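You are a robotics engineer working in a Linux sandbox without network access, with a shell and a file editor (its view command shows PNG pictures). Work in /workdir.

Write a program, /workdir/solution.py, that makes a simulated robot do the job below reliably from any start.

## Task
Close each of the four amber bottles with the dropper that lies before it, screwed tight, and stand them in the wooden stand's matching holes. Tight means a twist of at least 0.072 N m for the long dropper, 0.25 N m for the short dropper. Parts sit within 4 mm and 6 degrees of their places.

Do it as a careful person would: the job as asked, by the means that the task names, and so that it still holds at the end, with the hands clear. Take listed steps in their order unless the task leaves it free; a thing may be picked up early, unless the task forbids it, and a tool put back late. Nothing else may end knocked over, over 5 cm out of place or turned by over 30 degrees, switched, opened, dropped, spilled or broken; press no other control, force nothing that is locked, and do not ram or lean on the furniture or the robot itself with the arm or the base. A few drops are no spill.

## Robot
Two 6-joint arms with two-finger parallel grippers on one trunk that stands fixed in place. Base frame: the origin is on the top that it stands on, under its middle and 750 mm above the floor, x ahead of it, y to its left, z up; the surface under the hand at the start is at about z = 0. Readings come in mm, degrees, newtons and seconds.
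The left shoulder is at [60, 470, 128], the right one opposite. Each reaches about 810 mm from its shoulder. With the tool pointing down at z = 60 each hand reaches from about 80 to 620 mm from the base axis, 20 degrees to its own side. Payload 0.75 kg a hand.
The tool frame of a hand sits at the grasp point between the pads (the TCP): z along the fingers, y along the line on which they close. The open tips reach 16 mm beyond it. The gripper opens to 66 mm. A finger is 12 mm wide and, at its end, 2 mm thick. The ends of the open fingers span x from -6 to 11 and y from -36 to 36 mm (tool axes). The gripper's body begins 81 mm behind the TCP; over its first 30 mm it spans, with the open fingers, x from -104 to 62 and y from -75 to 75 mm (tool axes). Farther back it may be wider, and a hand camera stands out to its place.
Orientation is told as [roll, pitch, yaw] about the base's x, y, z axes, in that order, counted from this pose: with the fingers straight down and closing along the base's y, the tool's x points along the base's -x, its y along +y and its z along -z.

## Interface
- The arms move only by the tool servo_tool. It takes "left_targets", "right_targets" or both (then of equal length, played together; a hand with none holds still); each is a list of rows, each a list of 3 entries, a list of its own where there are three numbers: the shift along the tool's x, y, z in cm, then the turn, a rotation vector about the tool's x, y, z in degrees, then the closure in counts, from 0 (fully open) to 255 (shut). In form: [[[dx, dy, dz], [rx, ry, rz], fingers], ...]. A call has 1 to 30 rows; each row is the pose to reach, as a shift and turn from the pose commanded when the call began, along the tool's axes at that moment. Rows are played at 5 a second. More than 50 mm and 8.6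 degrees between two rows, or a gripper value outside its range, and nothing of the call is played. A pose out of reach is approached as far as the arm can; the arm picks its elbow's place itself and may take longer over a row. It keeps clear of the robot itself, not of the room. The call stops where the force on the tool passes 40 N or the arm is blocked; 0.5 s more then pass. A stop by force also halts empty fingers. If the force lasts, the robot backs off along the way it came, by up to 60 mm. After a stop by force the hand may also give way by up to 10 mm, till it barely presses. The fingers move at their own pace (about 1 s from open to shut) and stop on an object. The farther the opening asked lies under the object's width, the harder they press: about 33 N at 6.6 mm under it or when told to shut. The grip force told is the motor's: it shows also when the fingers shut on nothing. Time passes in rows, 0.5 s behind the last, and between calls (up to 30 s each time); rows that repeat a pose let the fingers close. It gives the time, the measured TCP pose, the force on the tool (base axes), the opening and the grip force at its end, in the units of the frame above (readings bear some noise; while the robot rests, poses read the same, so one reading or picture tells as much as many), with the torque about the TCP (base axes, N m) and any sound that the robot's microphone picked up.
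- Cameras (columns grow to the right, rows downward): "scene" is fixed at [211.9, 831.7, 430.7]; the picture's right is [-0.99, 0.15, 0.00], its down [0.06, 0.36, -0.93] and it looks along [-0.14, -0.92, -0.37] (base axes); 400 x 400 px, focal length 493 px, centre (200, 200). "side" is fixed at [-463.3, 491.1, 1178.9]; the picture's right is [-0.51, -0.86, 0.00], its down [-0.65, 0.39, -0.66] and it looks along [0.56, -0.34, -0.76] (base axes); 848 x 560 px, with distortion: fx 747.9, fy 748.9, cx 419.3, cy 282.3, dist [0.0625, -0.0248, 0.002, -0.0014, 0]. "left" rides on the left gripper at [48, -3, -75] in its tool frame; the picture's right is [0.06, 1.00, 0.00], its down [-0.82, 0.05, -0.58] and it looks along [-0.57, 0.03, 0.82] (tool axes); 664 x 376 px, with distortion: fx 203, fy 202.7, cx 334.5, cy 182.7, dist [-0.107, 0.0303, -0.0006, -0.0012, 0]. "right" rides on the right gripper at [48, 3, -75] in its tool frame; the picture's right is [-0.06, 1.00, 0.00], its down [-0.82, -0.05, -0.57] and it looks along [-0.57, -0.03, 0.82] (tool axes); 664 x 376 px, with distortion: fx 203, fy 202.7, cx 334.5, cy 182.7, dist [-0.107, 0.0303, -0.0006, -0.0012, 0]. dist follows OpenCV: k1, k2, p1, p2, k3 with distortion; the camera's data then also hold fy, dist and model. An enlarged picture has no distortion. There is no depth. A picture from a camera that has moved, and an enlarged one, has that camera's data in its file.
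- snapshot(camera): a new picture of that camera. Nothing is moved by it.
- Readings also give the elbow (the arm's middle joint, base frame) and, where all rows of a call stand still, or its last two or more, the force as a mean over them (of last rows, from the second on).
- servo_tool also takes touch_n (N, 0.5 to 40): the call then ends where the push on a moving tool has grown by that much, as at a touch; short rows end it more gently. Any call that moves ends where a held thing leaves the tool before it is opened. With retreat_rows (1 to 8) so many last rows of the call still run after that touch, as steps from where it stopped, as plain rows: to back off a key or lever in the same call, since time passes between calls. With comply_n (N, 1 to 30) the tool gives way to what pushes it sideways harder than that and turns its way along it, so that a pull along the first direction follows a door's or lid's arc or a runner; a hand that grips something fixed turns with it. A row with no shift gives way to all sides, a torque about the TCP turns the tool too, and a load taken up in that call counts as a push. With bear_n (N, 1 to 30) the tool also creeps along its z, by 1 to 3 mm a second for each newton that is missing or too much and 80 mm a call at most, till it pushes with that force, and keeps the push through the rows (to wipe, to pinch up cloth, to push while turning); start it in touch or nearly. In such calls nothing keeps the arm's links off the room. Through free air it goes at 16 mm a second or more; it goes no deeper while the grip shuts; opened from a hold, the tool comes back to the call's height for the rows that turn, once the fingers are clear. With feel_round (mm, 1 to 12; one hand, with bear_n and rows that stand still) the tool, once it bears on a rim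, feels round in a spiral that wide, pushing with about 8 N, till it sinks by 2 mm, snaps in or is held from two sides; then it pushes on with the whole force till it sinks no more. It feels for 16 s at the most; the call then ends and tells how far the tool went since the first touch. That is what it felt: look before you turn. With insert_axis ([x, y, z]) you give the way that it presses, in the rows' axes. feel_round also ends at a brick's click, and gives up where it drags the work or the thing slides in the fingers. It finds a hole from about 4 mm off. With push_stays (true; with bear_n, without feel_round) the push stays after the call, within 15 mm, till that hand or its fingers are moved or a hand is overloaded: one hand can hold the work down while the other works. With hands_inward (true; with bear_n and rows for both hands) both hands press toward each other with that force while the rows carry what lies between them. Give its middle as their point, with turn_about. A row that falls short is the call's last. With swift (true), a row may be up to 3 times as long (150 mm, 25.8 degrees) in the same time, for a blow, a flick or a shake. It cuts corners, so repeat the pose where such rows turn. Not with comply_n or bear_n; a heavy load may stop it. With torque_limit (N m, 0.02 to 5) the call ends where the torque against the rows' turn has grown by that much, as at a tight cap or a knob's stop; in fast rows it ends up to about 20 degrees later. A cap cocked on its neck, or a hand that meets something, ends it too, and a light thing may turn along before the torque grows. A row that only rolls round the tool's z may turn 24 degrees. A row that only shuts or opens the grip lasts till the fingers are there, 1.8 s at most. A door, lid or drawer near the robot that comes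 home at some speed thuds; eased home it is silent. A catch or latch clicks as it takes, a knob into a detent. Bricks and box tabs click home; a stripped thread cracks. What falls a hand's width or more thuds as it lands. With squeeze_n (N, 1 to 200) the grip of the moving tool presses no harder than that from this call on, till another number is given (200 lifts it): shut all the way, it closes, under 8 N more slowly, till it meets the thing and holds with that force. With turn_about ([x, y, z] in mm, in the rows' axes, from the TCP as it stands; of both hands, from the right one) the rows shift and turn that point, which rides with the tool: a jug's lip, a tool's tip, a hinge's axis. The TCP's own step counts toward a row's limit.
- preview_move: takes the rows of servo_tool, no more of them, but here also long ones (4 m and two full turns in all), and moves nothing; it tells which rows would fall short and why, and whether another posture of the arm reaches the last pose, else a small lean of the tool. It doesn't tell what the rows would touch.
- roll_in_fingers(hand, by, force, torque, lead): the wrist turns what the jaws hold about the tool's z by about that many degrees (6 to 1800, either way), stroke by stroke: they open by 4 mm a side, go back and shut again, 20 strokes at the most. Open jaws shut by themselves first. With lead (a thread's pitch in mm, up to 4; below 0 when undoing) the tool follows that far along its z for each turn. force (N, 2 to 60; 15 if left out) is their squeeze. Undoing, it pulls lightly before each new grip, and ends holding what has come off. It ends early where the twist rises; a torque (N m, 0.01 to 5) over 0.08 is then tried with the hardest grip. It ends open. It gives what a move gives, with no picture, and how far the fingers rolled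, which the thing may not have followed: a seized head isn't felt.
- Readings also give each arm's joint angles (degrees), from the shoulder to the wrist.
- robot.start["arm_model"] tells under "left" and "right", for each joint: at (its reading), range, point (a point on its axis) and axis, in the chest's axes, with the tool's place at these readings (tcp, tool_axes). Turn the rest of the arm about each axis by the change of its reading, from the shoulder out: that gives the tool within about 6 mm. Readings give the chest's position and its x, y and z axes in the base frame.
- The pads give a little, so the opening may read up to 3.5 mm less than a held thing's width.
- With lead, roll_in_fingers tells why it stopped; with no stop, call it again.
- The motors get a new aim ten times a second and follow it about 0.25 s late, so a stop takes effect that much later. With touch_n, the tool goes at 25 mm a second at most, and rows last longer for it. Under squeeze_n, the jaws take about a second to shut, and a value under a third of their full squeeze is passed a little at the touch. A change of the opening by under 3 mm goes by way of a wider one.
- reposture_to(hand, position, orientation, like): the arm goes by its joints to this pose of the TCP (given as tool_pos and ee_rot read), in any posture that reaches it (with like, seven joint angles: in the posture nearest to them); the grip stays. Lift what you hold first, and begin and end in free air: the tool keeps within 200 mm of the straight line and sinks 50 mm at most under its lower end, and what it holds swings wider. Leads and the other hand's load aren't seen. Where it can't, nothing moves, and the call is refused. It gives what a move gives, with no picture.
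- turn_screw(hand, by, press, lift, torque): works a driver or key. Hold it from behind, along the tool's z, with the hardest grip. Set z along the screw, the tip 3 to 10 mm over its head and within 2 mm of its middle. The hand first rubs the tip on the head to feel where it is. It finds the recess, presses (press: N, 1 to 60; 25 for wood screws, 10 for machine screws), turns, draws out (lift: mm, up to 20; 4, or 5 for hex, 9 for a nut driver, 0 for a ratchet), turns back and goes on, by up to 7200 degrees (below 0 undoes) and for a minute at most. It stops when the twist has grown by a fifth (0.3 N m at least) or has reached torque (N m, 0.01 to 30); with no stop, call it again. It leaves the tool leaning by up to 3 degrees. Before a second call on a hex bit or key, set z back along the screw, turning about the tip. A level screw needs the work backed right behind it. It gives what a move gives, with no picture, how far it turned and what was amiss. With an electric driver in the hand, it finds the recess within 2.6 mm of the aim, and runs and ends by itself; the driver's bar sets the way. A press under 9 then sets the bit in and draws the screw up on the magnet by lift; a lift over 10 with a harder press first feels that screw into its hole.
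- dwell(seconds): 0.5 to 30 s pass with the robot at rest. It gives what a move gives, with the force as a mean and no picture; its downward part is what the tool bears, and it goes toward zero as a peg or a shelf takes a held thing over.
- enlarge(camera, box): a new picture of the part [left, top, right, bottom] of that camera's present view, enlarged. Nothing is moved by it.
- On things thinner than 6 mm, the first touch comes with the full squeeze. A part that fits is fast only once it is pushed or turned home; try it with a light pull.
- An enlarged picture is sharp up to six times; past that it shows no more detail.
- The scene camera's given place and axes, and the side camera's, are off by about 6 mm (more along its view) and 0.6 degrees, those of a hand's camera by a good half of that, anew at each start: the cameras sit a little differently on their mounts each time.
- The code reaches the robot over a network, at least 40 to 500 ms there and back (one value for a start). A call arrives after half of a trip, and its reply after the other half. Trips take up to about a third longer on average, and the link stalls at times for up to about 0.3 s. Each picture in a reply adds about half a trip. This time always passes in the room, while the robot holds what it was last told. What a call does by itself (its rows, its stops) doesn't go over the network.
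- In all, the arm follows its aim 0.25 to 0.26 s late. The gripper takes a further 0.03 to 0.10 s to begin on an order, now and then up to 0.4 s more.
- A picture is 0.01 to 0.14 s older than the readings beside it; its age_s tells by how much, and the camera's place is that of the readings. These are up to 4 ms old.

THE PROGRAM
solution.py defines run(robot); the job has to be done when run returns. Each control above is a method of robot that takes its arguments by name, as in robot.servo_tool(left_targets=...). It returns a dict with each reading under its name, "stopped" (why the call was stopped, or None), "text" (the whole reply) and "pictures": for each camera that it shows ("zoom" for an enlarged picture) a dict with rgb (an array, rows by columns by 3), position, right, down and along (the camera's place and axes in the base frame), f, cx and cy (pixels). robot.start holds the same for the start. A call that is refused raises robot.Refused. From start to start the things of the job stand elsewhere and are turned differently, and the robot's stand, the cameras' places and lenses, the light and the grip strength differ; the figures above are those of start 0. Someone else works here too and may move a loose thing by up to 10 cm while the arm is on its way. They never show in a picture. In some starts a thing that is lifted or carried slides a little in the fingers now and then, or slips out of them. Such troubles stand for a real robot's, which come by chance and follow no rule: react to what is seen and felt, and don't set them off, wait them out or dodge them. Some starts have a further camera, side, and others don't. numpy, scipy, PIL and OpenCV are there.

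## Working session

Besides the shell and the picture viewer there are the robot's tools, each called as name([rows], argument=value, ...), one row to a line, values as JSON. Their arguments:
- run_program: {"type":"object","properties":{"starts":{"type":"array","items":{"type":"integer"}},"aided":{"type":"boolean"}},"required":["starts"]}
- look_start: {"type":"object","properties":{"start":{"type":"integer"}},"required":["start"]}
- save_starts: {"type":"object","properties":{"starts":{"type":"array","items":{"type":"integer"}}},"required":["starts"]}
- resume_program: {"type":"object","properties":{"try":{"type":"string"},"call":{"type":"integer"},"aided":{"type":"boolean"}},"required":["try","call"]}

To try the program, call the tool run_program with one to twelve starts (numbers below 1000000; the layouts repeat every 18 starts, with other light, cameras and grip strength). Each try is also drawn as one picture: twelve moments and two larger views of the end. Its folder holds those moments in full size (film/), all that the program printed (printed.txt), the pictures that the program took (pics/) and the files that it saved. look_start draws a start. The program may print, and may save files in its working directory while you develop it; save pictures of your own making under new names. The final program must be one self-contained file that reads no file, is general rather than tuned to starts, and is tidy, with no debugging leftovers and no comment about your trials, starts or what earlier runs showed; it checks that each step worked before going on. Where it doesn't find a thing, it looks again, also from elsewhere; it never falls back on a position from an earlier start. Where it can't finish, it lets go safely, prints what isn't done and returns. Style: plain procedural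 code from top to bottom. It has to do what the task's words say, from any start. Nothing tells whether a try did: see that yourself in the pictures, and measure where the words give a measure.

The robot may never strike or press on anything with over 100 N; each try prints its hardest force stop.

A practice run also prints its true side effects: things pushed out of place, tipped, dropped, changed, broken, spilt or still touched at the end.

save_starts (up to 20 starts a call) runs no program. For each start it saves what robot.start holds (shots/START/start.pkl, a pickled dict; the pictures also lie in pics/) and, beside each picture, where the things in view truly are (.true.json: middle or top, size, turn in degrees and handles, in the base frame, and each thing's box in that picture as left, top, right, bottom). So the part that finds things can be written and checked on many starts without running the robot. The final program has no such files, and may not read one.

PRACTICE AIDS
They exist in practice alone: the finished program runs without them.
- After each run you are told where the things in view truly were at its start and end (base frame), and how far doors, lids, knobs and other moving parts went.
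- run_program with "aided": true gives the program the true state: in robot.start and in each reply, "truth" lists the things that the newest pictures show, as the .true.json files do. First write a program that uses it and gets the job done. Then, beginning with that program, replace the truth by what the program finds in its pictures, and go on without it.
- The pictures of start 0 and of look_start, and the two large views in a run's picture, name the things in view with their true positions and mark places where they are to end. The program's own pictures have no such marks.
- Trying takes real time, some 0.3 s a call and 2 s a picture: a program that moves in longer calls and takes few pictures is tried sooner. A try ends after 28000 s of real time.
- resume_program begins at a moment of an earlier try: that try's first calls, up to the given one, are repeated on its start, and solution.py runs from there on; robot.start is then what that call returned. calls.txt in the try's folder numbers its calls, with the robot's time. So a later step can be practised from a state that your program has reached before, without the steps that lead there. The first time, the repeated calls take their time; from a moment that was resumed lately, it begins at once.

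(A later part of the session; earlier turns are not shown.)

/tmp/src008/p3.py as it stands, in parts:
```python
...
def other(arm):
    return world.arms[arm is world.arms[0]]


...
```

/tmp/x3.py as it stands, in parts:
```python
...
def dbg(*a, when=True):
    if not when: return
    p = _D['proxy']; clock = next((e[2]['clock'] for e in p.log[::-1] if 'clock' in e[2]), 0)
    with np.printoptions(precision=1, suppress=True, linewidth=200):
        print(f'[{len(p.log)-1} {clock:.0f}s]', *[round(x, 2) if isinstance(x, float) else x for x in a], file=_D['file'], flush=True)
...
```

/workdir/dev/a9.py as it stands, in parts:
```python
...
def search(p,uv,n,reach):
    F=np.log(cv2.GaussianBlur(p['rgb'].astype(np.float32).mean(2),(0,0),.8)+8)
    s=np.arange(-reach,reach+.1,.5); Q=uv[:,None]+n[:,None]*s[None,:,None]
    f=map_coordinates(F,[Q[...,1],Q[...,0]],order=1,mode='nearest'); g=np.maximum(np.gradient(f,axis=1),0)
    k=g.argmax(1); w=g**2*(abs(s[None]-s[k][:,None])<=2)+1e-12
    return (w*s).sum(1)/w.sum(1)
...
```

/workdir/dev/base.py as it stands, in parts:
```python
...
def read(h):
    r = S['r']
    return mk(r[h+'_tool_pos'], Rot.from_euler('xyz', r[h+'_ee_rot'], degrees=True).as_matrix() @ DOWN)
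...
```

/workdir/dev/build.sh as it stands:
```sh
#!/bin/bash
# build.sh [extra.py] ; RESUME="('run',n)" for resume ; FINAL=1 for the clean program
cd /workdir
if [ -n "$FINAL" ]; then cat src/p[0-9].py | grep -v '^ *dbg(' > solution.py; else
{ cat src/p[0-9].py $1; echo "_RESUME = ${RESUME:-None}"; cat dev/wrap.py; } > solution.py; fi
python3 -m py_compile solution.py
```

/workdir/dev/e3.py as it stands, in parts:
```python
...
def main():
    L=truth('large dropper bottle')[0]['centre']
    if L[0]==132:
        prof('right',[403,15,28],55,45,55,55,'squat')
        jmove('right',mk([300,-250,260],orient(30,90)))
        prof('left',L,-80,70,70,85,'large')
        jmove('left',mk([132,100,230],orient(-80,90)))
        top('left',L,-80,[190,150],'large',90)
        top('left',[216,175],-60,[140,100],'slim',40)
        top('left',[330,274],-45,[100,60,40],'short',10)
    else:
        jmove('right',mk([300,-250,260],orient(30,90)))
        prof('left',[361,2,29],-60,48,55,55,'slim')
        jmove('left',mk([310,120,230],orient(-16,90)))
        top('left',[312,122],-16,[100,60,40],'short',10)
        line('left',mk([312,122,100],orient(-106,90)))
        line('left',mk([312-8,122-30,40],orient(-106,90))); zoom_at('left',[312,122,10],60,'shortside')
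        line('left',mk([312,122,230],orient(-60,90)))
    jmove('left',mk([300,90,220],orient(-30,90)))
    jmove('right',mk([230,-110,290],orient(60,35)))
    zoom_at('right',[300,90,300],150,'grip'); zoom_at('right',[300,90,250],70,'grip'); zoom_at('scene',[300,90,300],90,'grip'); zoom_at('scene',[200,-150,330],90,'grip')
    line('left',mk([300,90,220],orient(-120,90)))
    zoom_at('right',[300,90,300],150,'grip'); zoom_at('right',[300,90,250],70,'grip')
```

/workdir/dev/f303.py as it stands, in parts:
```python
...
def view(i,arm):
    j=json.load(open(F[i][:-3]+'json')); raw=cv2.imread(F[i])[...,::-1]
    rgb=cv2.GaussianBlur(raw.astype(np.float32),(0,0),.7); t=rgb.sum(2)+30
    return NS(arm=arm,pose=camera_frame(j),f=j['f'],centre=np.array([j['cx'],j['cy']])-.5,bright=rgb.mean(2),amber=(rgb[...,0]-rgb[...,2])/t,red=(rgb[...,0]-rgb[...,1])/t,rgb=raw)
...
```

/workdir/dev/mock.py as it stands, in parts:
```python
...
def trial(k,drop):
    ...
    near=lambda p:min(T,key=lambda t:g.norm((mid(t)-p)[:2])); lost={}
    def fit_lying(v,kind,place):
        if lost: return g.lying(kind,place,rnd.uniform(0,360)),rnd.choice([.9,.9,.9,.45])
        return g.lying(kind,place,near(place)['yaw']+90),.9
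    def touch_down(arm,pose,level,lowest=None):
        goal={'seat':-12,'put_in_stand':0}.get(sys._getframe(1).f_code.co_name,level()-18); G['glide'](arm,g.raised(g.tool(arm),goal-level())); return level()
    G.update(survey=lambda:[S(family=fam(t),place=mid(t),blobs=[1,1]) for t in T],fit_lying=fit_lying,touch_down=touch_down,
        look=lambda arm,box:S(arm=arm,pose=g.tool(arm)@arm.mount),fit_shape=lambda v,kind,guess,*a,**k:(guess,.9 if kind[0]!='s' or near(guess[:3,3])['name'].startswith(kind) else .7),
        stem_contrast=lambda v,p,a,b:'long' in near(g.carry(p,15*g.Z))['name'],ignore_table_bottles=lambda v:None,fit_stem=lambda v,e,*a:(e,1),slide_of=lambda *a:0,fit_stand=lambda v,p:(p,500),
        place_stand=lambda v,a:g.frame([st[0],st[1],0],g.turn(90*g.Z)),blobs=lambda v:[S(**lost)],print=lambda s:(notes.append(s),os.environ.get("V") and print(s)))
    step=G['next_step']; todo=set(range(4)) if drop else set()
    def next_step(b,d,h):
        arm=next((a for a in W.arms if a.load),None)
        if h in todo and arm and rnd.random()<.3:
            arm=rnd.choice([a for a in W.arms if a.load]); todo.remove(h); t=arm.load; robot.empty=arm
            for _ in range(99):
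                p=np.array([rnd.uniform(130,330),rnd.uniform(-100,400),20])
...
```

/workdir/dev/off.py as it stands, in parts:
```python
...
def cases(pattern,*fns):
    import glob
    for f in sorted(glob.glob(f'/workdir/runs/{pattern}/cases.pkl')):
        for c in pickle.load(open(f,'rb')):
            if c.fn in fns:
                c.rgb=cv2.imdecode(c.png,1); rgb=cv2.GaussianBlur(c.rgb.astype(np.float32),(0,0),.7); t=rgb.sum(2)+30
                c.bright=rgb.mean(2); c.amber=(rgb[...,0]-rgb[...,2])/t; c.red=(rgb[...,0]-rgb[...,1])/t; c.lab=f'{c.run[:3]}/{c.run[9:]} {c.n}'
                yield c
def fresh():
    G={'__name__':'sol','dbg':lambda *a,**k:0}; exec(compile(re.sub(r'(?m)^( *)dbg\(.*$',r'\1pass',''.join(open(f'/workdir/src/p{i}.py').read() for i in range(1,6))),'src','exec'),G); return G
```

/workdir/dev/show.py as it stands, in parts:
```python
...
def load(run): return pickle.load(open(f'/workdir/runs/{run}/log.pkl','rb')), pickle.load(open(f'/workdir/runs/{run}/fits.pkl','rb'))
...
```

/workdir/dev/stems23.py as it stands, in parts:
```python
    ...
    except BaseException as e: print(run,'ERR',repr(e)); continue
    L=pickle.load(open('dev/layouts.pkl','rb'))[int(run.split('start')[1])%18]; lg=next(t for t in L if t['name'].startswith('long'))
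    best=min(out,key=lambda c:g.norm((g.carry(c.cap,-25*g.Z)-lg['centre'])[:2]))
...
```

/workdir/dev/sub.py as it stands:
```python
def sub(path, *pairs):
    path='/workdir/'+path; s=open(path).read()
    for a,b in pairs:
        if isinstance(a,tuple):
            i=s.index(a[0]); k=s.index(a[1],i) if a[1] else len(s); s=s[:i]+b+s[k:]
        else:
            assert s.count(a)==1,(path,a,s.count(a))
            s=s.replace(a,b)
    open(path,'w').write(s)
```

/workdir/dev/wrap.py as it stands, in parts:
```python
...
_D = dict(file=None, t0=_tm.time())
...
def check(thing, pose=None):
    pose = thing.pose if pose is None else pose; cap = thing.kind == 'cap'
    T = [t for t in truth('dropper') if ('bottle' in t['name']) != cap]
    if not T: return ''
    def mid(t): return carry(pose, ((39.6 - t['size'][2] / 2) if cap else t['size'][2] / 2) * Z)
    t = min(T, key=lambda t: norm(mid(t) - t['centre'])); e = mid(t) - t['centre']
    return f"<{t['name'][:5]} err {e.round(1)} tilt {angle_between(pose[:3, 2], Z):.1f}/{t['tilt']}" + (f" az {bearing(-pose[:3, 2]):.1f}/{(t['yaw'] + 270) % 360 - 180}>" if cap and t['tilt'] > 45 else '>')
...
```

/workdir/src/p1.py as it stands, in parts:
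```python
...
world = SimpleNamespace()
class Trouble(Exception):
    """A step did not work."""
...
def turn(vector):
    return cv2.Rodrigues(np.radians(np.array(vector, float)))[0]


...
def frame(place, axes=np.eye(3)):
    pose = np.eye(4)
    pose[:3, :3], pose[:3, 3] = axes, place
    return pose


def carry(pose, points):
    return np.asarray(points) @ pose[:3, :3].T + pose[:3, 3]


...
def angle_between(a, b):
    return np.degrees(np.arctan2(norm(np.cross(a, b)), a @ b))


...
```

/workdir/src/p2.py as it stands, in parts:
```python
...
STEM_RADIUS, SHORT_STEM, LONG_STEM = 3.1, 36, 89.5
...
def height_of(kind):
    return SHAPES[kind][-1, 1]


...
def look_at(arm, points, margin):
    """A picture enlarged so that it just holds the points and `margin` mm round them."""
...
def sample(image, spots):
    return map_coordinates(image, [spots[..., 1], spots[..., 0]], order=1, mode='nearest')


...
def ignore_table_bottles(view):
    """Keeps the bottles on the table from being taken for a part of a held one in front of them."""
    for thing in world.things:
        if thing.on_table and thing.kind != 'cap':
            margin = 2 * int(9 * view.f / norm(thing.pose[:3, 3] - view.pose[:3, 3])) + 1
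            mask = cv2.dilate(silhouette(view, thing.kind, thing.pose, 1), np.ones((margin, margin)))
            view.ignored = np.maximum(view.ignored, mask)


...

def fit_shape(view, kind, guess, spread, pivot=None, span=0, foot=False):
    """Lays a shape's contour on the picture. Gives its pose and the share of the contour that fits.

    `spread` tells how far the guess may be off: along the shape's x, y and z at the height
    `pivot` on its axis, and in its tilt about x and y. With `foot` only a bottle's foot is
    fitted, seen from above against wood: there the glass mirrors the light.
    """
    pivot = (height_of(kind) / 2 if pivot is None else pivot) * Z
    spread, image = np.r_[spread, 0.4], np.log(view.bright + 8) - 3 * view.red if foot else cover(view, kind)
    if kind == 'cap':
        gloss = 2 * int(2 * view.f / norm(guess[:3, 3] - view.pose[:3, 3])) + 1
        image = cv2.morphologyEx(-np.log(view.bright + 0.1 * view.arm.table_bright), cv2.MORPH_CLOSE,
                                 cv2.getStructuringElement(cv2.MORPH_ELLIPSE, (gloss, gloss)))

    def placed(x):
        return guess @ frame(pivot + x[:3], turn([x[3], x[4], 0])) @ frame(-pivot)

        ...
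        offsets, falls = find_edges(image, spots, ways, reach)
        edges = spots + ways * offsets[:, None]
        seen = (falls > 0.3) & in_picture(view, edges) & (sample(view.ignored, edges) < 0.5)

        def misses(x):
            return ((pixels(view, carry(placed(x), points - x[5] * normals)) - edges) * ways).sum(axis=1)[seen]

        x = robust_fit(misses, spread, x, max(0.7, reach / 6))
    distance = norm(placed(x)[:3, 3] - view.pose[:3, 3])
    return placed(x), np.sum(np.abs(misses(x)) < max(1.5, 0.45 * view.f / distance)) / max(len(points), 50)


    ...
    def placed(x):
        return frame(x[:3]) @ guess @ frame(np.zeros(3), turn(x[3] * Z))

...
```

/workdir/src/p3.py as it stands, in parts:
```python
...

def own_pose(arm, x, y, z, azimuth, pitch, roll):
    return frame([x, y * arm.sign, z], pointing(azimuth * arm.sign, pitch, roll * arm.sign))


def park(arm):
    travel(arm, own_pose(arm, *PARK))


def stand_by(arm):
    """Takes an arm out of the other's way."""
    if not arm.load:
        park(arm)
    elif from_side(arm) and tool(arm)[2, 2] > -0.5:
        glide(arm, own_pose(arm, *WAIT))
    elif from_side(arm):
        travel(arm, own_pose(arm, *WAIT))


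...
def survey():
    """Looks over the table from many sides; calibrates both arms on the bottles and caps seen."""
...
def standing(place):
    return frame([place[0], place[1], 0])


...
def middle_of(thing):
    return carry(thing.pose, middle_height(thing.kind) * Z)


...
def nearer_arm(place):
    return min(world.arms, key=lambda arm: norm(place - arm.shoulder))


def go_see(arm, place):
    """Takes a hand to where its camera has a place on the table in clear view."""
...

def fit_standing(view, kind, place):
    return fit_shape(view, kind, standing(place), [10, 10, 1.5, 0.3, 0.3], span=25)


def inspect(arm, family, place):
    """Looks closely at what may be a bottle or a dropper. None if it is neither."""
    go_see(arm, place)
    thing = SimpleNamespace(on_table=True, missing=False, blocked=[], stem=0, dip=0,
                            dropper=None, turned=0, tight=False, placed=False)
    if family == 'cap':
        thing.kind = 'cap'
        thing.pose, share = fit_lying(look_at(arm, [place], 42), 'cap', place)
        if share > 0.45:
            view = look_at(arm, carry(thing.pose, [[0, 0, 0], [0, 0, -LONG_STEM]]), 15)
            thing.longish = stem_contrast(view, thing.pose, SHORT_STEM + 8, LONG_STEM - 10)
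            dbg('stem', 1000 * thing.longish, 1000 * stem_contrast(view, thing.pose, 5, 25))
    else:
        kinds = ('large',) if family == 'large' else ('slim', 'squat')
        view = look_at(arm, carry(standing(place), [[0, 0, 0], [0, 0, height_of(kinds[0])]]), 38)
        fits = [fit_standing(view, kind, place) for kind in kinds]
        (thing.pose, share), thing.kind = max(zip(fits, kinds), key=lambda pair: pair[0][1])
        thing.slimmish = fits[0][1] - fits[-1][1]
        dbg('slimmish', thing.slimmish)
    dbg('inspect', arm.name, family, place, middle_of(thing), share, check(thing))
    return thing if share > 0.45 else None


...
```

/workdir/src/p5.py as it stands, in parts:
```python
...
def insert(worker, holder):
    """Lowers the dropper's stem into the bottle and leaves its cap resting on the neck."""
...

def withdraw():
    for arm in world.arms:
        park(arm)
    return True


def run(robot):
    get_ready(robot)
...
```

View /workdir/pics/m1.png

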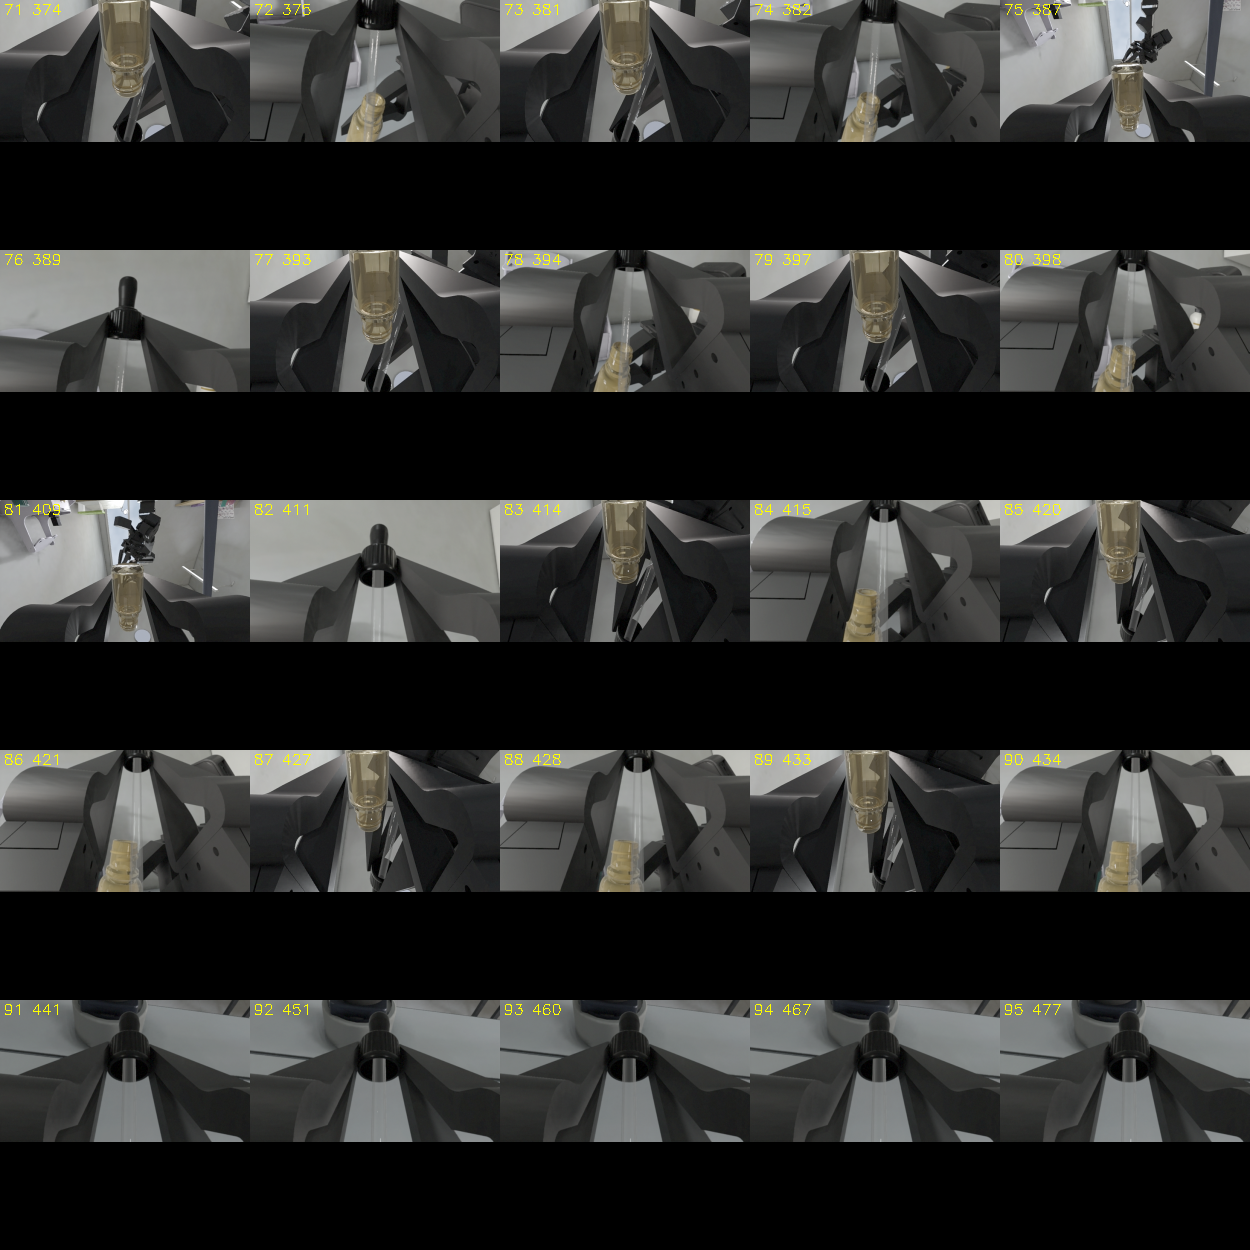

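View /workdir/runs/023_start417/film/11_809s.png

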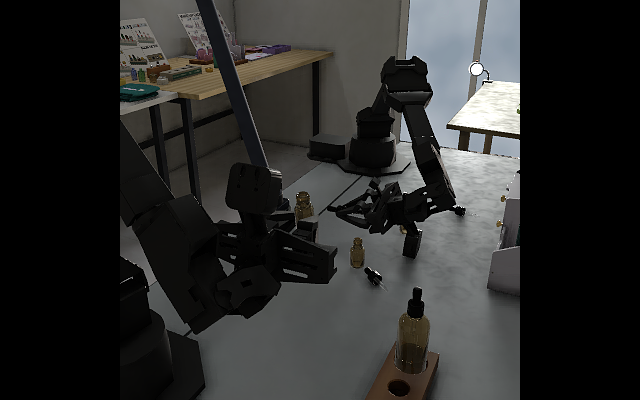

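```bash
cd /workdir && python3 - <<'EOF'
import glob,re
R=[]
for f in sorted(glob.glob('runs/0[12][0-9]*/dbg.txt')):
    if f[5:8]<'012': continue
    L=open(f).read().split('\n'); s={}
    for a,b in zip(L,L[1:]):
        if 'slimmish' in a and 'inspect' in b and ' small ' in b and '<' in b:
            s.setdefault(b.split('<')[1][:4],[]).append(float(a.split()[-1]))
    if 'slim' in s and 'squa' in s: R.append((round(s['slim'][0]-max(s['squa']),2),f[5:-8],s))
R.sort(key=lambda r:r[0]); print(len(R))
for r in R[:8]: print(r)
EOF
grep -n "lean" src/p5.py | head; grep -h "line_up\|lean" runs/021_start303/dbg.txt | head -5; grep -n "def stem_contrast" -A12 src/p2.py; grep -n "def pair_up" -B2 -A52 src/p3.py; grep -n "def line_up" -A42 src/p5.py
```

```text
73
(0.12, '012_start30', {'slim': [0.0, 0.0, 0.0, 0.0, 0.0], 'squa': [-0.12, -0.33]})
(0.14, '014_start30', {'slim': [0.0, 0.0], 'squa': [-0.14, -0.31]})
(0.14, '014_start84', {'slim': [0.0], 'squa': [-0.14, -0.29]})
(0.21, '014_start62', {'slim': [0.05], 'squa': [-0.27, -0.16]})
(0.27, '021_start321', {'squa': [-0.2, -0.21], 'slim': [0.07]})
(0.29, '012_start43', {'slim': [0.09], 'squa': [-0.2, -0.28]})
(0.29, '015_start72', {'squa': [-0.05, -0.17], 'slim': [0.24]})
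(0.29, '021_start324', {'squa': [-0.01, -0.2], 'slim': [0.28]})
7:COCKED = 8  # a cap that leans more than this does not sit on its thread
78:    The first look, with the whole stem in view, also tells how the dropper leans in the fingers.
105:        lean = np.degrees(np.cross(cap[:3, 2], unit(axis * (length - 2) + upper - lower)))
106:        worker.hold = worker.hold @ frame(-2 * Z, turn(lean @ cap[:3, :3])) @ frame(2 * Z)
245:def stem_contrast(view, cap, start, end):
246-    """How clearly a glass stem shows along a lying cap's axis between two distances from its collar."""
247-    along, across = np.meshgrid(np.arange(start, end, 0.5), np.arange(-12, 12, 0.2), indexing='ij')
248-    best = 0
249-    for swerve in np.radians(np.arange(-3, 3.1, 0.5)):
250-        spots = pixels(view, carry(cap, np.stack([0 * along, across + swerve * along, -along], axis=-1)))
251-        strip = np.log(sample(view.bright, spots) + 5)
252-        detail = np.median(gaussian_filter1d(strip, 1) - gaussian_filter1d(strip, 8), axis=0)
253-        best = max(best, np.std(detail[np.abs(across[0]) < STEM_RADIUS + 1.5]))
254-    return best
255-
256-
257-def fit_stem(view, ends, swerve, reach):
166-
167-
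168:def pair_up(large, small, droppers):
169-    """Tells the parts apart and gives each bottle its dropper.
170-
171-    The droppers lie in a row from left to right; of the two like bottles each gets the nearer one.
172-    """
173-    slim, *squat = sorted(small, key=lambda thing: -thing.slimmish)
174-    long = max(droppers, key=lambda thing: thing.longish)
175-    short = sorted((thing for thing in droppers if thing is not long), key=lambda thing: -thing.pose[1, 3])
176-    for bottle, kind in zip([large, slim] + squat, ('large', 'slim', 'squat', 'squat')):
177-        bottle.kind, bottle.name = kind, f'{kind} bottle'
178-    long.name, long.stem, long.dip = 'long dropper', LONG_STEM, 5
179-    for dropper in short:
180-        dropper.name, dropper.stem = 'short dropper', SHORT_STEM
181-    squat = min(squat, squat[::-1], key=lambda order: sum(
182-        norm(middle_of(bottle) - middle_of(dropper)) ** 2 for bottle, dropper in zip(order, short[1:])))
183-    return list(zip([large, slim] + squat, [long] + short))
184-
185-
186-def find_things():
187-    """Finds the four bottles and the four droppers. Gives them as pairs, in the order of the stand's holes."""
188-    found = {'large': [], 'small': [], 'cap': []}
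189-    wanted = {'large': 1, 'small': 3, 'cap': 4}
190-    for _ in range(3):
191-        marks = survey()
192-        while True:
193-            due = [mark for family in wanted for mark in sorted(
194-                (mark for mark in marks if mark.family == family and all(
195-                    norm((mark.place - middle_of(thing))[:2]) > 30 for thing in found[family])),
196-                key=lambda mark: -len(mark.blobs))[:wanted[family] - len(found[family])]]
197-            if not due:
198-                break
199-            mark = max(due, key=lambda mark: mark.place[1])
200-            marks = [rest for rest in marks if rest is not mark]
201-            arm = nearer_arm(mark.place)
202-            park(other(arm))
203-            thing = inspect(arm, mark.family, mark.place)
204-            if thing and all(norm(middle_of(thing) - middle_of(known)) > 15 for known in found[mark.family]):
205-                found[mark.family].append(thing)
206-                world.things.append(thing)
207-        for arm in world.arms:
208-            park(arm)
209-        if all(len(found[family]) == wanted[family] for family in wanted):
210-            return pair_up(found['large'][0], found['small'], found['cap'])
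211-    raise Trouble('not all bottles and droppers were found')
212-
213-
214-def find_again(thing):
215-    """Searches the table for a thing that is no longer where it was, beginning where it was last."""
216-    family = 'small' if thing.kind in ('slim', 'squat') else thing.kind
217-    free = [arm for arm in world.arms if not arm.load]
218-    known = [middle_of(rest) for rest in world.things if rest is not thing and rest.on_table
219-             and (rest.kind == 'cap') == (thing.kind == 'cap')]
220-    last = np.r_[np.clip(middle_of(thing)[:2], [100, -200], [380, 480]), 10]
74:def line_up(worker, holder, first):
75-    """Measures where the stem is beside the bottle's axis, corrects for it and tells how far off it was.
76-
77-    Each hand's camera tells that across its own line of sight, so the errors of the two arms drop out.
78-    The first look, with the whole stem in view, also tells how the dropper leans in the fingers.
79-    """
80-    kind, cap, axis = holder.load.kind, held(worker), held(holder)[:3, 2]
81-    length = worker.load.stem - 9 if first else 11
82-    ends, lip = carry(cap, [[0, 0, -2], [0, 0, -length]]), height_of(kind) * Z
83-    ways, gaps = [axis], [[0, 0]]
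84-    for arm, shift in ((holder, -world.mismatch), (worker, np.zeros(3))):
85-        guess = with_y(frame(shift) @ presented(holder), tool(arm)[:3, 1])
86-        view = look_at(arm, np.vstack([ends + shift, carry(guess, lip - 36 * Z)]), radius_of(kind) + 4)
87-        if arm is holder:
88-            bottle, share = fit_shape(view, kind, guess, [0.05, 1.5, 1.5, 0.02, 0.02])
89-            stem, clearness = fit_stem(view, ends + shift, 0.15 * length if first else 0, 13 if first else 5)
90-        else:
91-            ignore_table_bottles(view)
92-            bottle, share = max((fit_shape(view, kind, guess, [0.05, 5, 5, 1, 0.02], span=span) for span in (0, 12)),
93-                                key=lambda fit: fit[1])
94-            stem, clearness = ends, 1
95-        mouth = carry(bottle, lip)
96-        ways.append(unit(np.cross(axis, mouth - view.pose[:3, 3])))
97-        gaps.append((stem - mouth) @ ways[-1])
98-        dbg(' stem', arm.name, share, float(clearness), gaps[-1], (inv(guess) @ bottle)[:3, 3], turn_of((inv(guess) @ bottle)[:3, :3])[0])
99-        if share < 0.12 or clearness < (0.35 if first else 0.6):
100-            if first:
101-                raise Trouble('the stem and the neck are not seen clearly')
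102-            gaps[-1] = [0, 0]
103-    upper, lower = np.linalg.solve(ways, gaps).T
104-    if first:
105-        lean = np.degrees(np.cross(cap[:3, 2], unit(axis * (length - 2) + upper - lower)))
106-        worker.hold = worker.hold @ frame(-2 * Z, turn(lean @ cap[:3, :3])) @ frame(2 * Z)
107-    error = ends[0] - upper - carry(presented(holder), lip)
108-    world.mismatch = world.mismatch + error - (error @ axis) * axis
109-    dbg('line up', upper, lower, world.mismatch, collar_gap(worker, holder), true_gap())
110-    return max(norm(upper), norm(lower))
111-
112-
113-def collar_gap(worker, holder):
114-    return (inv(presented(holder)) @ held(worker))[2, 3] - height_of(holder.load.kind)
115-
116-
```

```bash
cd /workdir && for r in 012_start30 014_start84 014_start62 021_start324; do grep "inspect.*small" runs/$r/dbg.txt | head -4; done; python3 - <<'EOF'
import pickle,cv2,re,numpy as np
T=[]
for r in ('012_start30','014_start84','014_start62','021_start324'):
    log=pickle.load(open(f'runs/{r}/log.pkl','rb'))
    for l in [l for l in open(f'runs/{r}/dbg.txt') if re.search('inspect.*small',l)][:3]:
        n=int(l[1:].split()[0]); im=cv2.imdecode(log[n][2]['pictures']['zoom']['rgb'],1)[...,::-1]
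        im=cv2.resize((255*(im/255.)**.6).astype('uint8'),(420,238),interpolation=cv2.INTER_AREA); cv2.putText(im,f'{r[9:]} {n} {l.split("<")[-1][:5]}',(3,14),0,.5,(0,255,255)); T.append(im)
cv2.imwrite('pics/m1.png',np.vstack([np.hstack(T[i:i+3]) for i in range(0,12,3)]))
EOF
```

```text
[47 103s] inspect left small [178.3 420.5  24.8] [178.  418.9  28.8] 1.0 <slim  err [-1.  -0.1 -0.2] tilt 0.0/0>
[57 113s] inspect left small [216.  229.9  26.6] [216.4 229.1  28.9] 0.81 <squat err [0.4 1.1 0.6] tilt 0.5/0>
[62 118s] inspect left small [146.3  51.5  25.8] [146.9  50.   28.7] 0.86 <squat err [1.9 0.  0.5] tilt 0.3/0>
[241 417s] inspect left small [177.9 419.2  25. ] [178.2 418.7  28.8] 1.0 <slim  err [-0.8 -0.3 -0.2] tilt 0.0/0>
[47 109s] inspect left small [177.4 420.7  25.2] [177.8 419.1  28.8] 1.0 <slim  err [-1.2  0.1 -0.2] tilt 0.0/0>
[57 121s] inspect left small [216.6 230.4  25.7] [216.7 229.8  28.9] 0.84 <squat err [0.7 1.8 0.6] tilt 0.4/0>
[62 128s] inspect left small [147.1  51.6  25.3] [148.3  50.2  28.8] 0.99 <squat err [3.3 0.2 0.6] tilt 0.2/0>
[52 116s] inspect left small [ 57.1 280.1  26. ] [ 61.7 276.7  28.8] 0.65 <slim  err [-3.3 -1.3 -0.2] tilt 0.1/0>
[60 126s] inspect left small [78.4 55.5 25.5] [80.7 52.6 29. ] 0.78 <squat err [-2.3 -1.4  0.7] tilt 0.3/0>
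[66 137s] inspect right small [ 111.6 -144.8   24.4] [ 113.9 -144.1   28.6] 0.59 <squat err [-5.1  3.9  0.4] tilt 0.2/0>
[47 106s] inspect left small [215.  359.2  25.4] [215.7 357.8  28.4] 0.77 <squat err [-1.3  0.8  0.1] tilt 0.4/0>
[49 109s] inspect left small [282.2 281.4  27.3] [282.4 280.5  29.6] 0.78 <slim  err [-1.6  0.5  0.6] tilt 0.5/0>
[62 127s] inspect left small [128.7   9.4  24.9] [129.1   9.   28.8] 0.86 <squat err [-2.9 -0.   0.6] tilt 0.5/0>
```

View /workdir/pics/m1.png

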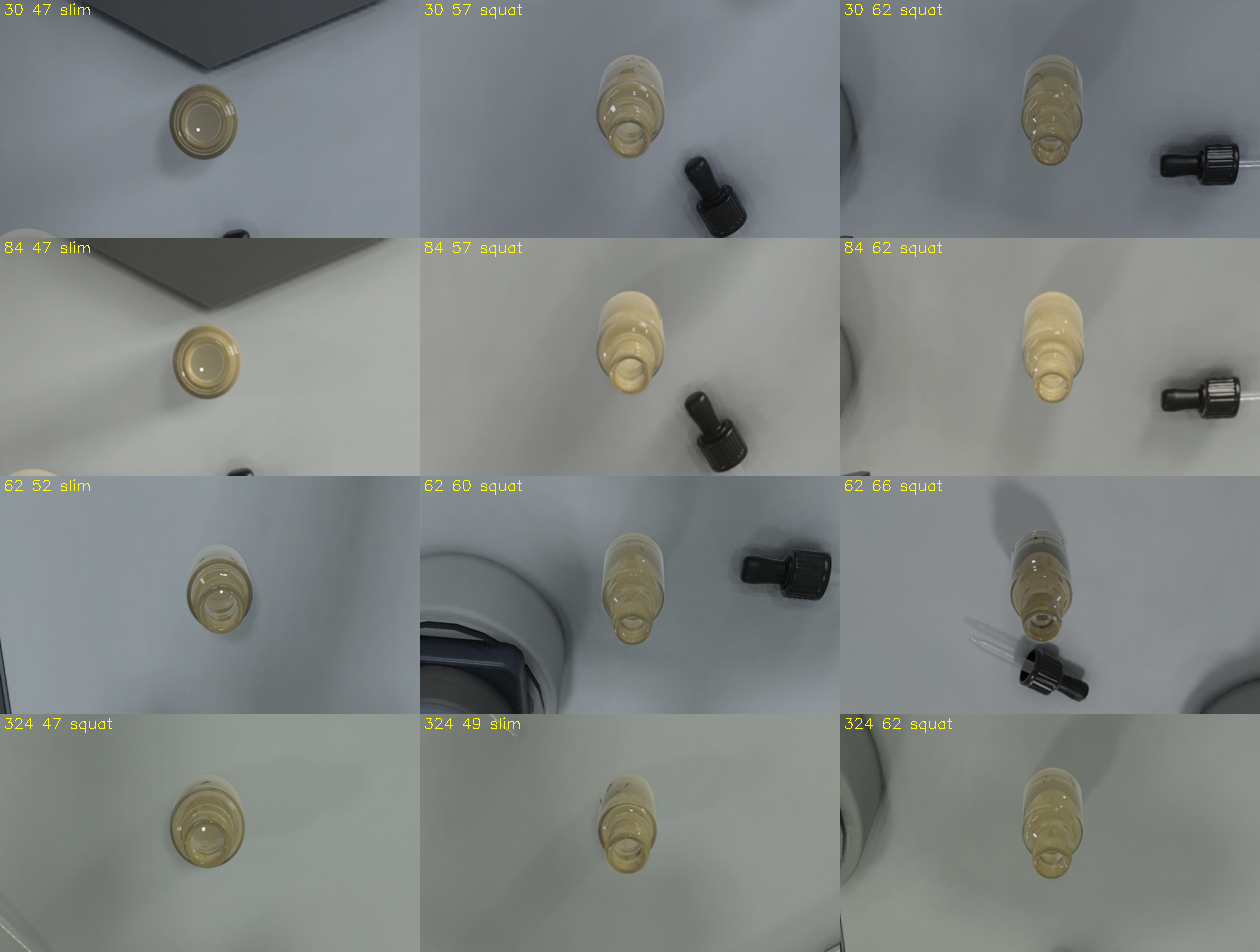

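```bash
cd /workdir && cat dev/grab.py; python3 - <<'EOF'
import pickle,collections,glob
f=sorted(glob.glob('runs/*/cases.pkl')); print([x[5:-10] for x in f])
C=pickle.load(open(f[-1],'rb')); print(collections.Counter(c.fn for c in C)); print({k:(type(v).__name__) for k,v in vars(C[0]).items()})
EOF
```

```text
# grab.py RUN SOL : replays RUN with dev/SOL and stores every fit's inputs in runs/RUN/cases.pkl
import sys,io,pickle,numpy as np,copy,contextlib
from types import SimpleNamespace as S
run=sys.argv[1]; G={'__name__':'sol'}; exec(compile(open('/workdir/dev/'+sys.argv[2]).read(),'s','exec'),G)
log=pickle.load(open(f'/workdir/runs/{run}/log.pkl','rb'))
G['_D']['proxy']=p=G['_Proxy'](None,log,len(log)-1); G['_D']['file']=io.StringIO(); W=G['world']; C=[]
def keep(view,fn,**k):
    a=view.arm; o=G['other'](a)
    arm=lambda a:S(name=a.name,table_bright=a.table_bright,table_amber=a.table_amber,table_red=a.table_red,tool=G['tool'](a),held=G['held'](a) if a.load else None,kind=a.load.kind if a.load else None,width=a.width)
    C.append(S(run=run,n=view.n,fn=fn,png=log[view.n][2]['pictures']['zoom']['rgb'],pose=view.pose,f=view.f,centre=view.centre,arm=arm(a),mate=arm(o),truth=G['truth'](''),**k))
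f0,s0=G['fit_shape'],G['fit_stand']
def f(view,kind,guess,spread,pivot=None,span=0,**k):
    r=f0(view,kind,guess,spread,pivot,span,**k); keep(view,sys._getframe(1).f_code.co_name,kind=kind,guess=guess,got=r,first=sys._getframe(1).f_locals.get('first')); return r
def s(view,guess):
    r=s0(view,guess); keep(view,'stand',guess=guess,got=r,hole=sys._getframe(1).f_locals.get('hole')); return r
G['fit_shape'],G['fit_stand']=f,s
try:
    with contextlib.redirect_stdout(io.StringIO()): G['_run0'](p)
except SystemExit as e: print(e)
pickle.dump(C,open(f'/workdir/runs/{run}/cases.pkl','wb')); print(run,len(C))
['011_start1', '011_start13', '011_start15', '011_start2', '011_start5', '011_start8', '012_start21', '012_start24', '012_start27', '012_start29', '012_start30', '012_start32', '012_start35', '012_start36', '012_start37', '012_start40', '012_start43', '012_start49', '014_start101', '014_start30', '014_start36', '014_start56', '014_start59', '014_start62', '014_start64', '014_start69', '014_start70', '014_start72', '014_start84', '014_start91', '017_start126', '017_start128', '017_start130', '017_start132', '017_start134', '017_start135', '017_start136', '017_start137', '017_start139', '017_start140', '017_start143', '017_start161', '019_start211', '019_start212', '019_start213', '019_start214', '019_start215', '019_start216', '019_start217', '021_start321', '021_start322', '021_start327', '021_start332']
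Counter({'sight_foot': 56, '<genexpr>': 32, 'sight_cap': 16, 'sight': 14, 'line_up': 12, 'stand': 9, 'hand_over': 8, 'fit_standing': 7, 'sight_held': 4})
{'run': 'str', 'n': 'int', 'fn': 'str', 'png': 'ndarray', 'pose': 'ndarray', 'f': 'float', 'centre': 'ndarray', 'arm': 'SimpleNamespace', 'mate': 'SimpleNamespace', 'truth': 'list', 'kind': 'str', 'guess': 'ndarray', 'got': 'tuple', 'first': 'NoneType'}
```

```bash
cd /workdir && cat > dev/slim.py <<'EOF'
import sys,re; sys.path.insert(0,'dev')
from off import *
from types import SimpleNamespace as S
src=re.sub(r'(?m)^( *)dbg\(.*$',r'\1pass',''.join(open(f'/workdir/src/p{i}.py').read() for i in range(1,6)))
src=src.replace("np.r_[spread, 0.4]","np.r_[spread, P[0]]").replace("    distance = norm(placed(x)[:3, 3] - view.pose[:3, 3])\n","    distance = norm(placed(x)[:3, 3] - view.pose[:3, 3]); P[1]=x[5]\n")
G={'__name__':'sol','P':[.4,0]}; exec(src,G); g=S(**G); P=G['P']; R=[]; seen=set()
for c in cases(sys.argv[1],'fit_standing','<listcomp>','inspect'):
    if c.kind not in('slim','squat') or c.n>90 or (c.run,c.n) in seen or c.guess[2,2]<.9: continue
    seen.add((c.run,c.n)); c.ignored=np.zeros_like(c.bright)
    L=pickle.load(open('dev/layouts.pkl','rb'))[int(c.run.split('start')[1])%18]
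    t=min((t for t in L if 'dropper bottle' in t['name']),key=lambda t:g.norm((t['centre']-c.guess[:3,3])[:2]))
    row=[]
    for prior in (.4,.05):
        P[0]=prior
        for k in ('slim','squat'): row+=[g.fit_standing(c,k,c.guess[:3,3])[1],P[1]]
    R.append((c.run,t['name'][:4],row))
pickle.dump(R,open(sys.argv[2],'wb'))
EOF
export OMP_NUM_THREADS=1 OPENBLAS_NUM_THREADS=1; (python3 -W ignore dev/slim.py '01[24]*' /tmp/sa.pkl & python3 -W ignore dev/slim.py '0[12][179]*' /tmp/sb.pkl; wait); python3 - <<'EOF'
import pickle,numpy as np
R=pickle.load(open('/tmp/sa.pkl','rb'))+pickle.load(open('/tmp/sb.pkl','rb'))
A=np.array([r[2] for r in R]); slim=np.array([r[1]=='slim' for r in R]); runs=np.array([r[0] for r in R]); print(len(R),slim.sum())
for name,v in dict(now=A[:,0]-A[:,2],stiff=A[:,4]-A[:,6],margin_slim=A[:,1],margin_squat=A[:,3],margin_sum=A[:,1]+A[:,3]).items():
    m=sorted((round(v[(runs==r)&slim].min()-v[(runs==r)&~slim].max(),2),r[9:]) for r in set(runs) if ((runs==r)&slim).any() and ((runs==r)&~slim).any())
    print(name,'slim',np.percentile(v[slim],[0,5,50,100]).round(2),'squat',np.percentile(v[~slim],[0,50,95,100]).round(2),[(float(a),str(b)) for a,b in m[:4]])
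EOF
```

```text
159 53
now slim [0.   0.03 0.31 0.7 ] squat [-0.52 -0.26 -0.13 -0.03] [(0.12, '30'), (0.14, '30'), (0.14, '84'), (0.21, '62')]
stiff slim [0.18 0.22 0.39 0.75] squat [-0.65 -0.28 -0.17 -0.12] [(0.31, '62'), (0.39, '130'), (0.41, '321'), (0.41, '59')]
margin_slim slim [0.25 0.28 0.37 0.54] squat [-1.16 -0.59 -0.21 -0.16] [(0.48, '21'), (0.49, '140'), (0.49, '32'), (0.52, '130')]
margin_squat slim [0.85 0.95 1.58 2.07] squat [-0.    0.18  0.34  0.4 ] [(0.59, '21'), (0.61, '130'), (0.63, '1'), (0.63, '69')]
margin_sum slim [1.18 1.3  1.93 2.61] squat [-1.1  -0.42  0.05  0.21] [(1.07, '21'), (1.15, '130'), (1.18, '1'), (1.25, '32')]
```

```bash
cd /workdir && python3 - <<'EOF'
import sys,glob,pickle,numpy as np
v=[]
for f in glob.glob('runs/*/cases.pkl'):
    for c in pickle.load(open(f,'rb')):
        if c.fn=='line_up' and c.mate.kind=='cap': v.append(((np.linalg.inv(c.mate.tool)@c.mate.held)[2,2],c.run))
v.sort(); print(len(v),[(round(float(a),2),b) for a,b in v[:4]+v[-4:]])
EOF
cp -r src dev/src_022 && python3 - <<'EOF'
import sys
sys.path.insert(0,'dev')
from sub import sub
sub('src/p2.py',
('''    """Keeps the bottles on the table from being taken for a part of a held one in front of them."""''',
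 '''    """Keeps the bottles on the table from being taken for a part of something else in the picture."""'''),
('''def fit_shape(view, kind, guess, spread, pivot=None, span=0, foot=False):''',
 '''def fit_shape(view, kind, guess, spread, pivot=None, span=0, foot=False, swell=0.4):'''),
('''    `pivot` on its axis, and in its tilt about x and y. With `foot` only a bottle's foot is
    fitted, seen from above against wood: there the glass mirrors the light.
''','''    `pivot` on its axis, and in its tilt about x and y; `swell` tells that of the shape's girth.
    With `foot` only a bottle's foot is fitted, seen from above against wood: there the glass
    mirrors the light.
'''),
('np.r_[spread, 0.4]','np.r_[spread, swell]'),
('''def stem_contrast(view, cap, start, end):
    """How clearly a glass stem shows along a lying cap's axis between two distances from its collar."""
    along, across = np.meshgrid(np.arange(start, end, 0.5), np.arange(-12, 12, 0.2), indexing='ij')
    best = 0
''','''def stem_contrast(view, cap):
    """How clearly a glass stem shows along a lying cap's axis, beyond where a short stem ends."""
    along, across = np.mgrid[SHORT_STEM + 8:LONG_STEM - 10:0.5, -12:12:0.2]
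    best = 0
    ignore_table_bottles(view)
'''),
('''        detail = np.median(gaussian_filter1d(strip, 1) - gaussian_filter1d(strip, 8), axis=0)
        best = max(best, np.std(detail[np.abs(across[0]) < STEM_RADIUS + 1.5]))
''','''        detail = (gaussian_filter1d(strip, 1) - gaussian_filter1d(strip, 8)) * (1 - sample(view.ignored, spots))
        best = max(best, np.std(np.median(detail, axis=0)[np.abs(across[0]) < STEM_RADIUS + 1.5]))
'''))
sub('src/p3.py',
('''def stand_by(arm):''','''def withdraw():
    for arm in world.arms:
        park(arm)
    return True


def stand_by(arm):'''),
('''def fit_standing(view, kind, place):
    return fit_shape(view, kind, standing(place), [10, 10, 1.5, 0.3, 0.3], span=25)


def inspect(arm, family, place):
    """Looks closely at what may be a bottle or a dropper. None if it is neither."""
    go_see(arm, place)
''','''def fit_standing(view, kind, place, **options):
    return fit_shape(view, kind, standing(place), [10, 10, 1.5, 0.3, 0.3], span=25, **options)


def inspect(family, place, aside):
    """Looks closely at what may be a bottle or a dropper, from `aside` mm to the left. None if it is neither."""
    arm = nearer_arm(place)
    park(other(arm))
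    go_see(arm, place + aside * Y)
'''),
('''            view = look_at(arm, carry(thing.pose, [[0, 0, 0], [0, 0, -LONG_STEM]]), 15)
            thing.longish = stem_contrast(view, thing.pose, SHORT_STEM + 8, LONG_STEM - 10)
            dbg('stem', 1000 * thing.longish, 1000 * stem_contrast(view, thing.pose, 5, 25))
''','''            thing.view = look_at(arm, carry(thing.pose, [[0, 0, 0], [0, 0, -LONG_STEM]]), 15)
'''),
('''        view = look_at(arm, carry(standing(place), [[0, 0, 0], [0, 0, height_of(kinds[0])]]), 38)
        fits = [fit_standing(view, kind, place) for kind in kinds]
''','''        thing.view = look_at(arm, carry(standing(place), [[0, 0, 0], [0, 0, height_of(kinds[0])]]), 38)
        fits = [fit_standing(thing.view, kind, place) for kind in kinds]
'''),
('''        thing.slimmish = fits[0][1] - fits[-1][1]
        dbg('slimmish', thing.slimmish)
''',''),
('''def pair_up(large, small, droppers):''','''def slimness(bottle):
    """How much better the slim outline fits a small bottle's picture than the squat one."""
    slim, squat = (fit_standing(bottle.view, kind, middle_of(bottle), swell=0.05)[1] for kind in ('slim', 'squat'))
    return slim - squat


def odd_one(things, family, score, lead):
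    """The thing that scores highest. Looks from other sides too if it is not `lead` ahead of the rest."""
    totals = np.array([score(thing) for thing in things])
    for aside in SIDES[1:]:
        dbg('odd one', family, 100 * totals)
        if np.diff(np.sort(totals))[-1] > lead:
            break
        seen = [inspect(family, middle_of(thing), aside) for thing in things]
        totals += [score(thing) if thing else 0 for thing in seen]
        withdraw()
    dbg('odd one', family, 100 * totals, check(things[np.argmax(totals)]))
    return things[np.argmax(totals)]


def pair_up(large, small, droppers):'''),
('''    slim, *squat = sorted(small, key=lambda thing: -thing.slimmish)
    long = max(droppers, key=lambda thing: thing.longish)
''','''    slim = odd_one(small, 'small', slimness, 0.2)
    squat = [thing for thing in small if thing is not slim]
    long = odd_one(droppers, 'cap', lambda thing: stem_contrast(thing.view, thing.pose), 0.008)
'''),
('''    for _ in range(3):
        marks = survey()''','''    for aside in SIDES:
        marks = survey()'''),
('''            arm = nearer_arm(mark.place)
            park(other(arm))
            thing = inspect(arm, mark.family, mark.place)
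''','''            thing = inspect(mark.family, mark.place, aside)
'''),
('''        for arm in world.arms:
            park(arm)
        if all(len(found''','''        withdraw()
        if all(len(found'''),
('''

def own_pose(''','''
SIDES = (0, 70, -70)  # how far to the left of a thing the hand goes for its first, second and third close look


def own_pose('''))
sub('src/p5.py',
('''def withdraw():
    for arm in world.arms:
        park(arm)
    return True


''',''),
('''        worker.hold = worker.hold @ frame(-2 * Z, turn(lean @ cap[:3, :3])) @ frame(2 * Z)
''','''        hold = worker.hold @ frame(-2 * Z, turn(lean @ cap[:3, :3])) @ frame(2 * Z)
        if not 40 < angle_between(hold[:3, 2], -Z) < 115:
            raise Trouble(f'the {worker.load.name} leans too far in the fingers')
        worker.hold = hold
'''))
EOF
sed -n 1,16p src/p3.py; sed -i 's/stem_contrast=lambda v,p,a,b:/slimness=lambda t:1.*(near(g.middle_of(t))["name"][:4]=="slim"),stem_contrast=lambda v,p:1.*(/; s/near(g.carry(p,15\*g.Z))\[.name.\],ignore/near(g.carry(p,15*g.Z))["name"]),ignore/' dev/mock.py; grep -n "stem_contrast" dev/mock.py; dev/build.sh; python3 -W ignore dev/mock.py 17 3 12
```

```text
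541 [(-0.52, '011_start15'), (-0.52, '014_start69'), (-0.52, '012_start27'), (-0.52, '021_start327'), (0.08, '017_start161'), (0.08, '017_start161'), (0.11, '011_start2'), (0.14, '011_start2')]


# ---------------------------------------------------------------- finding the things

# Poses of the left hand (x, y, z, azimuth, pitch, roll); the right hand's are their mirror images.
PARK = (250, 400, 260, -20, 90, 0)
WAIT = (255, 310, 220, -92, 0, 0)
VIEWPOINTS = [(190, 380, 290, 20, 90, 0), (190, 150, 230, -120, 30, 180), (260, 280, 280, 70, 90, 0),
              (190, 50, 280, 0, 75, 0), (170, 160, 230, -20, 60, 0), (290, 30, 250, -175, 90, 0),
              (160, 260, 250, 20, 90, 180), (250, 220, 220, -120, 45, 0)]

SIDES = (0, 70, -70)  # how far to the left of a thing the hand goes for its first, second and third close look


def own_pose(arm, x, y, z, azimuth, pitch, roll):
    return frame([x, y * arm.sign, z], pointing(azimuth * arm.sign, pitch, roll * arm.sign))
42:        slimness=lambda t:1.*(near(g.middle_of(t))["name"][:4]=="slim"),stem_contrast=lambda v,p:1.*('long' in near(g.carry(p,15*g.Z))["name"]),ignore_table_bottles=lambda v:None,fit_stem=lambda v,e,*a:(e,1),slide_of=lambda *a:0,fit_stand=lambda v,p:(p,500),
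17 0 348 4 []
17 1 497 4 []
3 0 361 4 []
3 1 451 4 ['reach left glide/draw_back', 'reach left swing/travel', 'reach right glide/draw_back', 'reach right swing/travel']
12 0 360 4 []
12 1 492 4 ['reach left glide/draw_back', 'reach left swing/travel', 'reach right glide/draw_back', 'reach right swing/travel']
```

```bash
cd /workdir && python3 - <<'EOF'
import sys
sys.path.insert(0,'dev')
from sub import sub
sub('src/p3.py',("(250, 220, 220, -120, 45, 0)]\n\nSIDES","(250, 220, 220, -120, 45, 0)]\nSIDES"))
EOF
cat > dev/x4.py <<'EOF'


# fault injection: forced further looks / wrong dropper / collar never seats
import os as _o
_S = int(_o.getcwd().split('start')[-1])
_odd, _seat, _round, _away = odd_one, seat, look_round, put_away
class _End(BaseException): pass
def odd_one(things, family, score, lead):
    if _S in (237, 309) and family == 'cap':
        right = _odd(things, family, score, lead)
        return sorted((t for t in things if t is not right), key=lambda t: -t.pose[1, 3])[1]
    return _odd(things, family, score, lead if _S in (417, 237, 309, 40, 49) else 99)
def seat(worker, holder):
    if _S in (40, 49): raise Trouble('forced')
    return _seat(worker, holder)
_step = next_step
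def next_step(b, d, h):
    if _S not in (417, 237, 309, 40, 49) or (_S != 417 and _D.get('away')) or (_S == 49 and h == 0): return True
    return _step(b, d, h)
def put_away():
    _D['away'] = 1
    return _away()
EOF
dev/build.sh dev/x4.py
```

```text
(no output)
```

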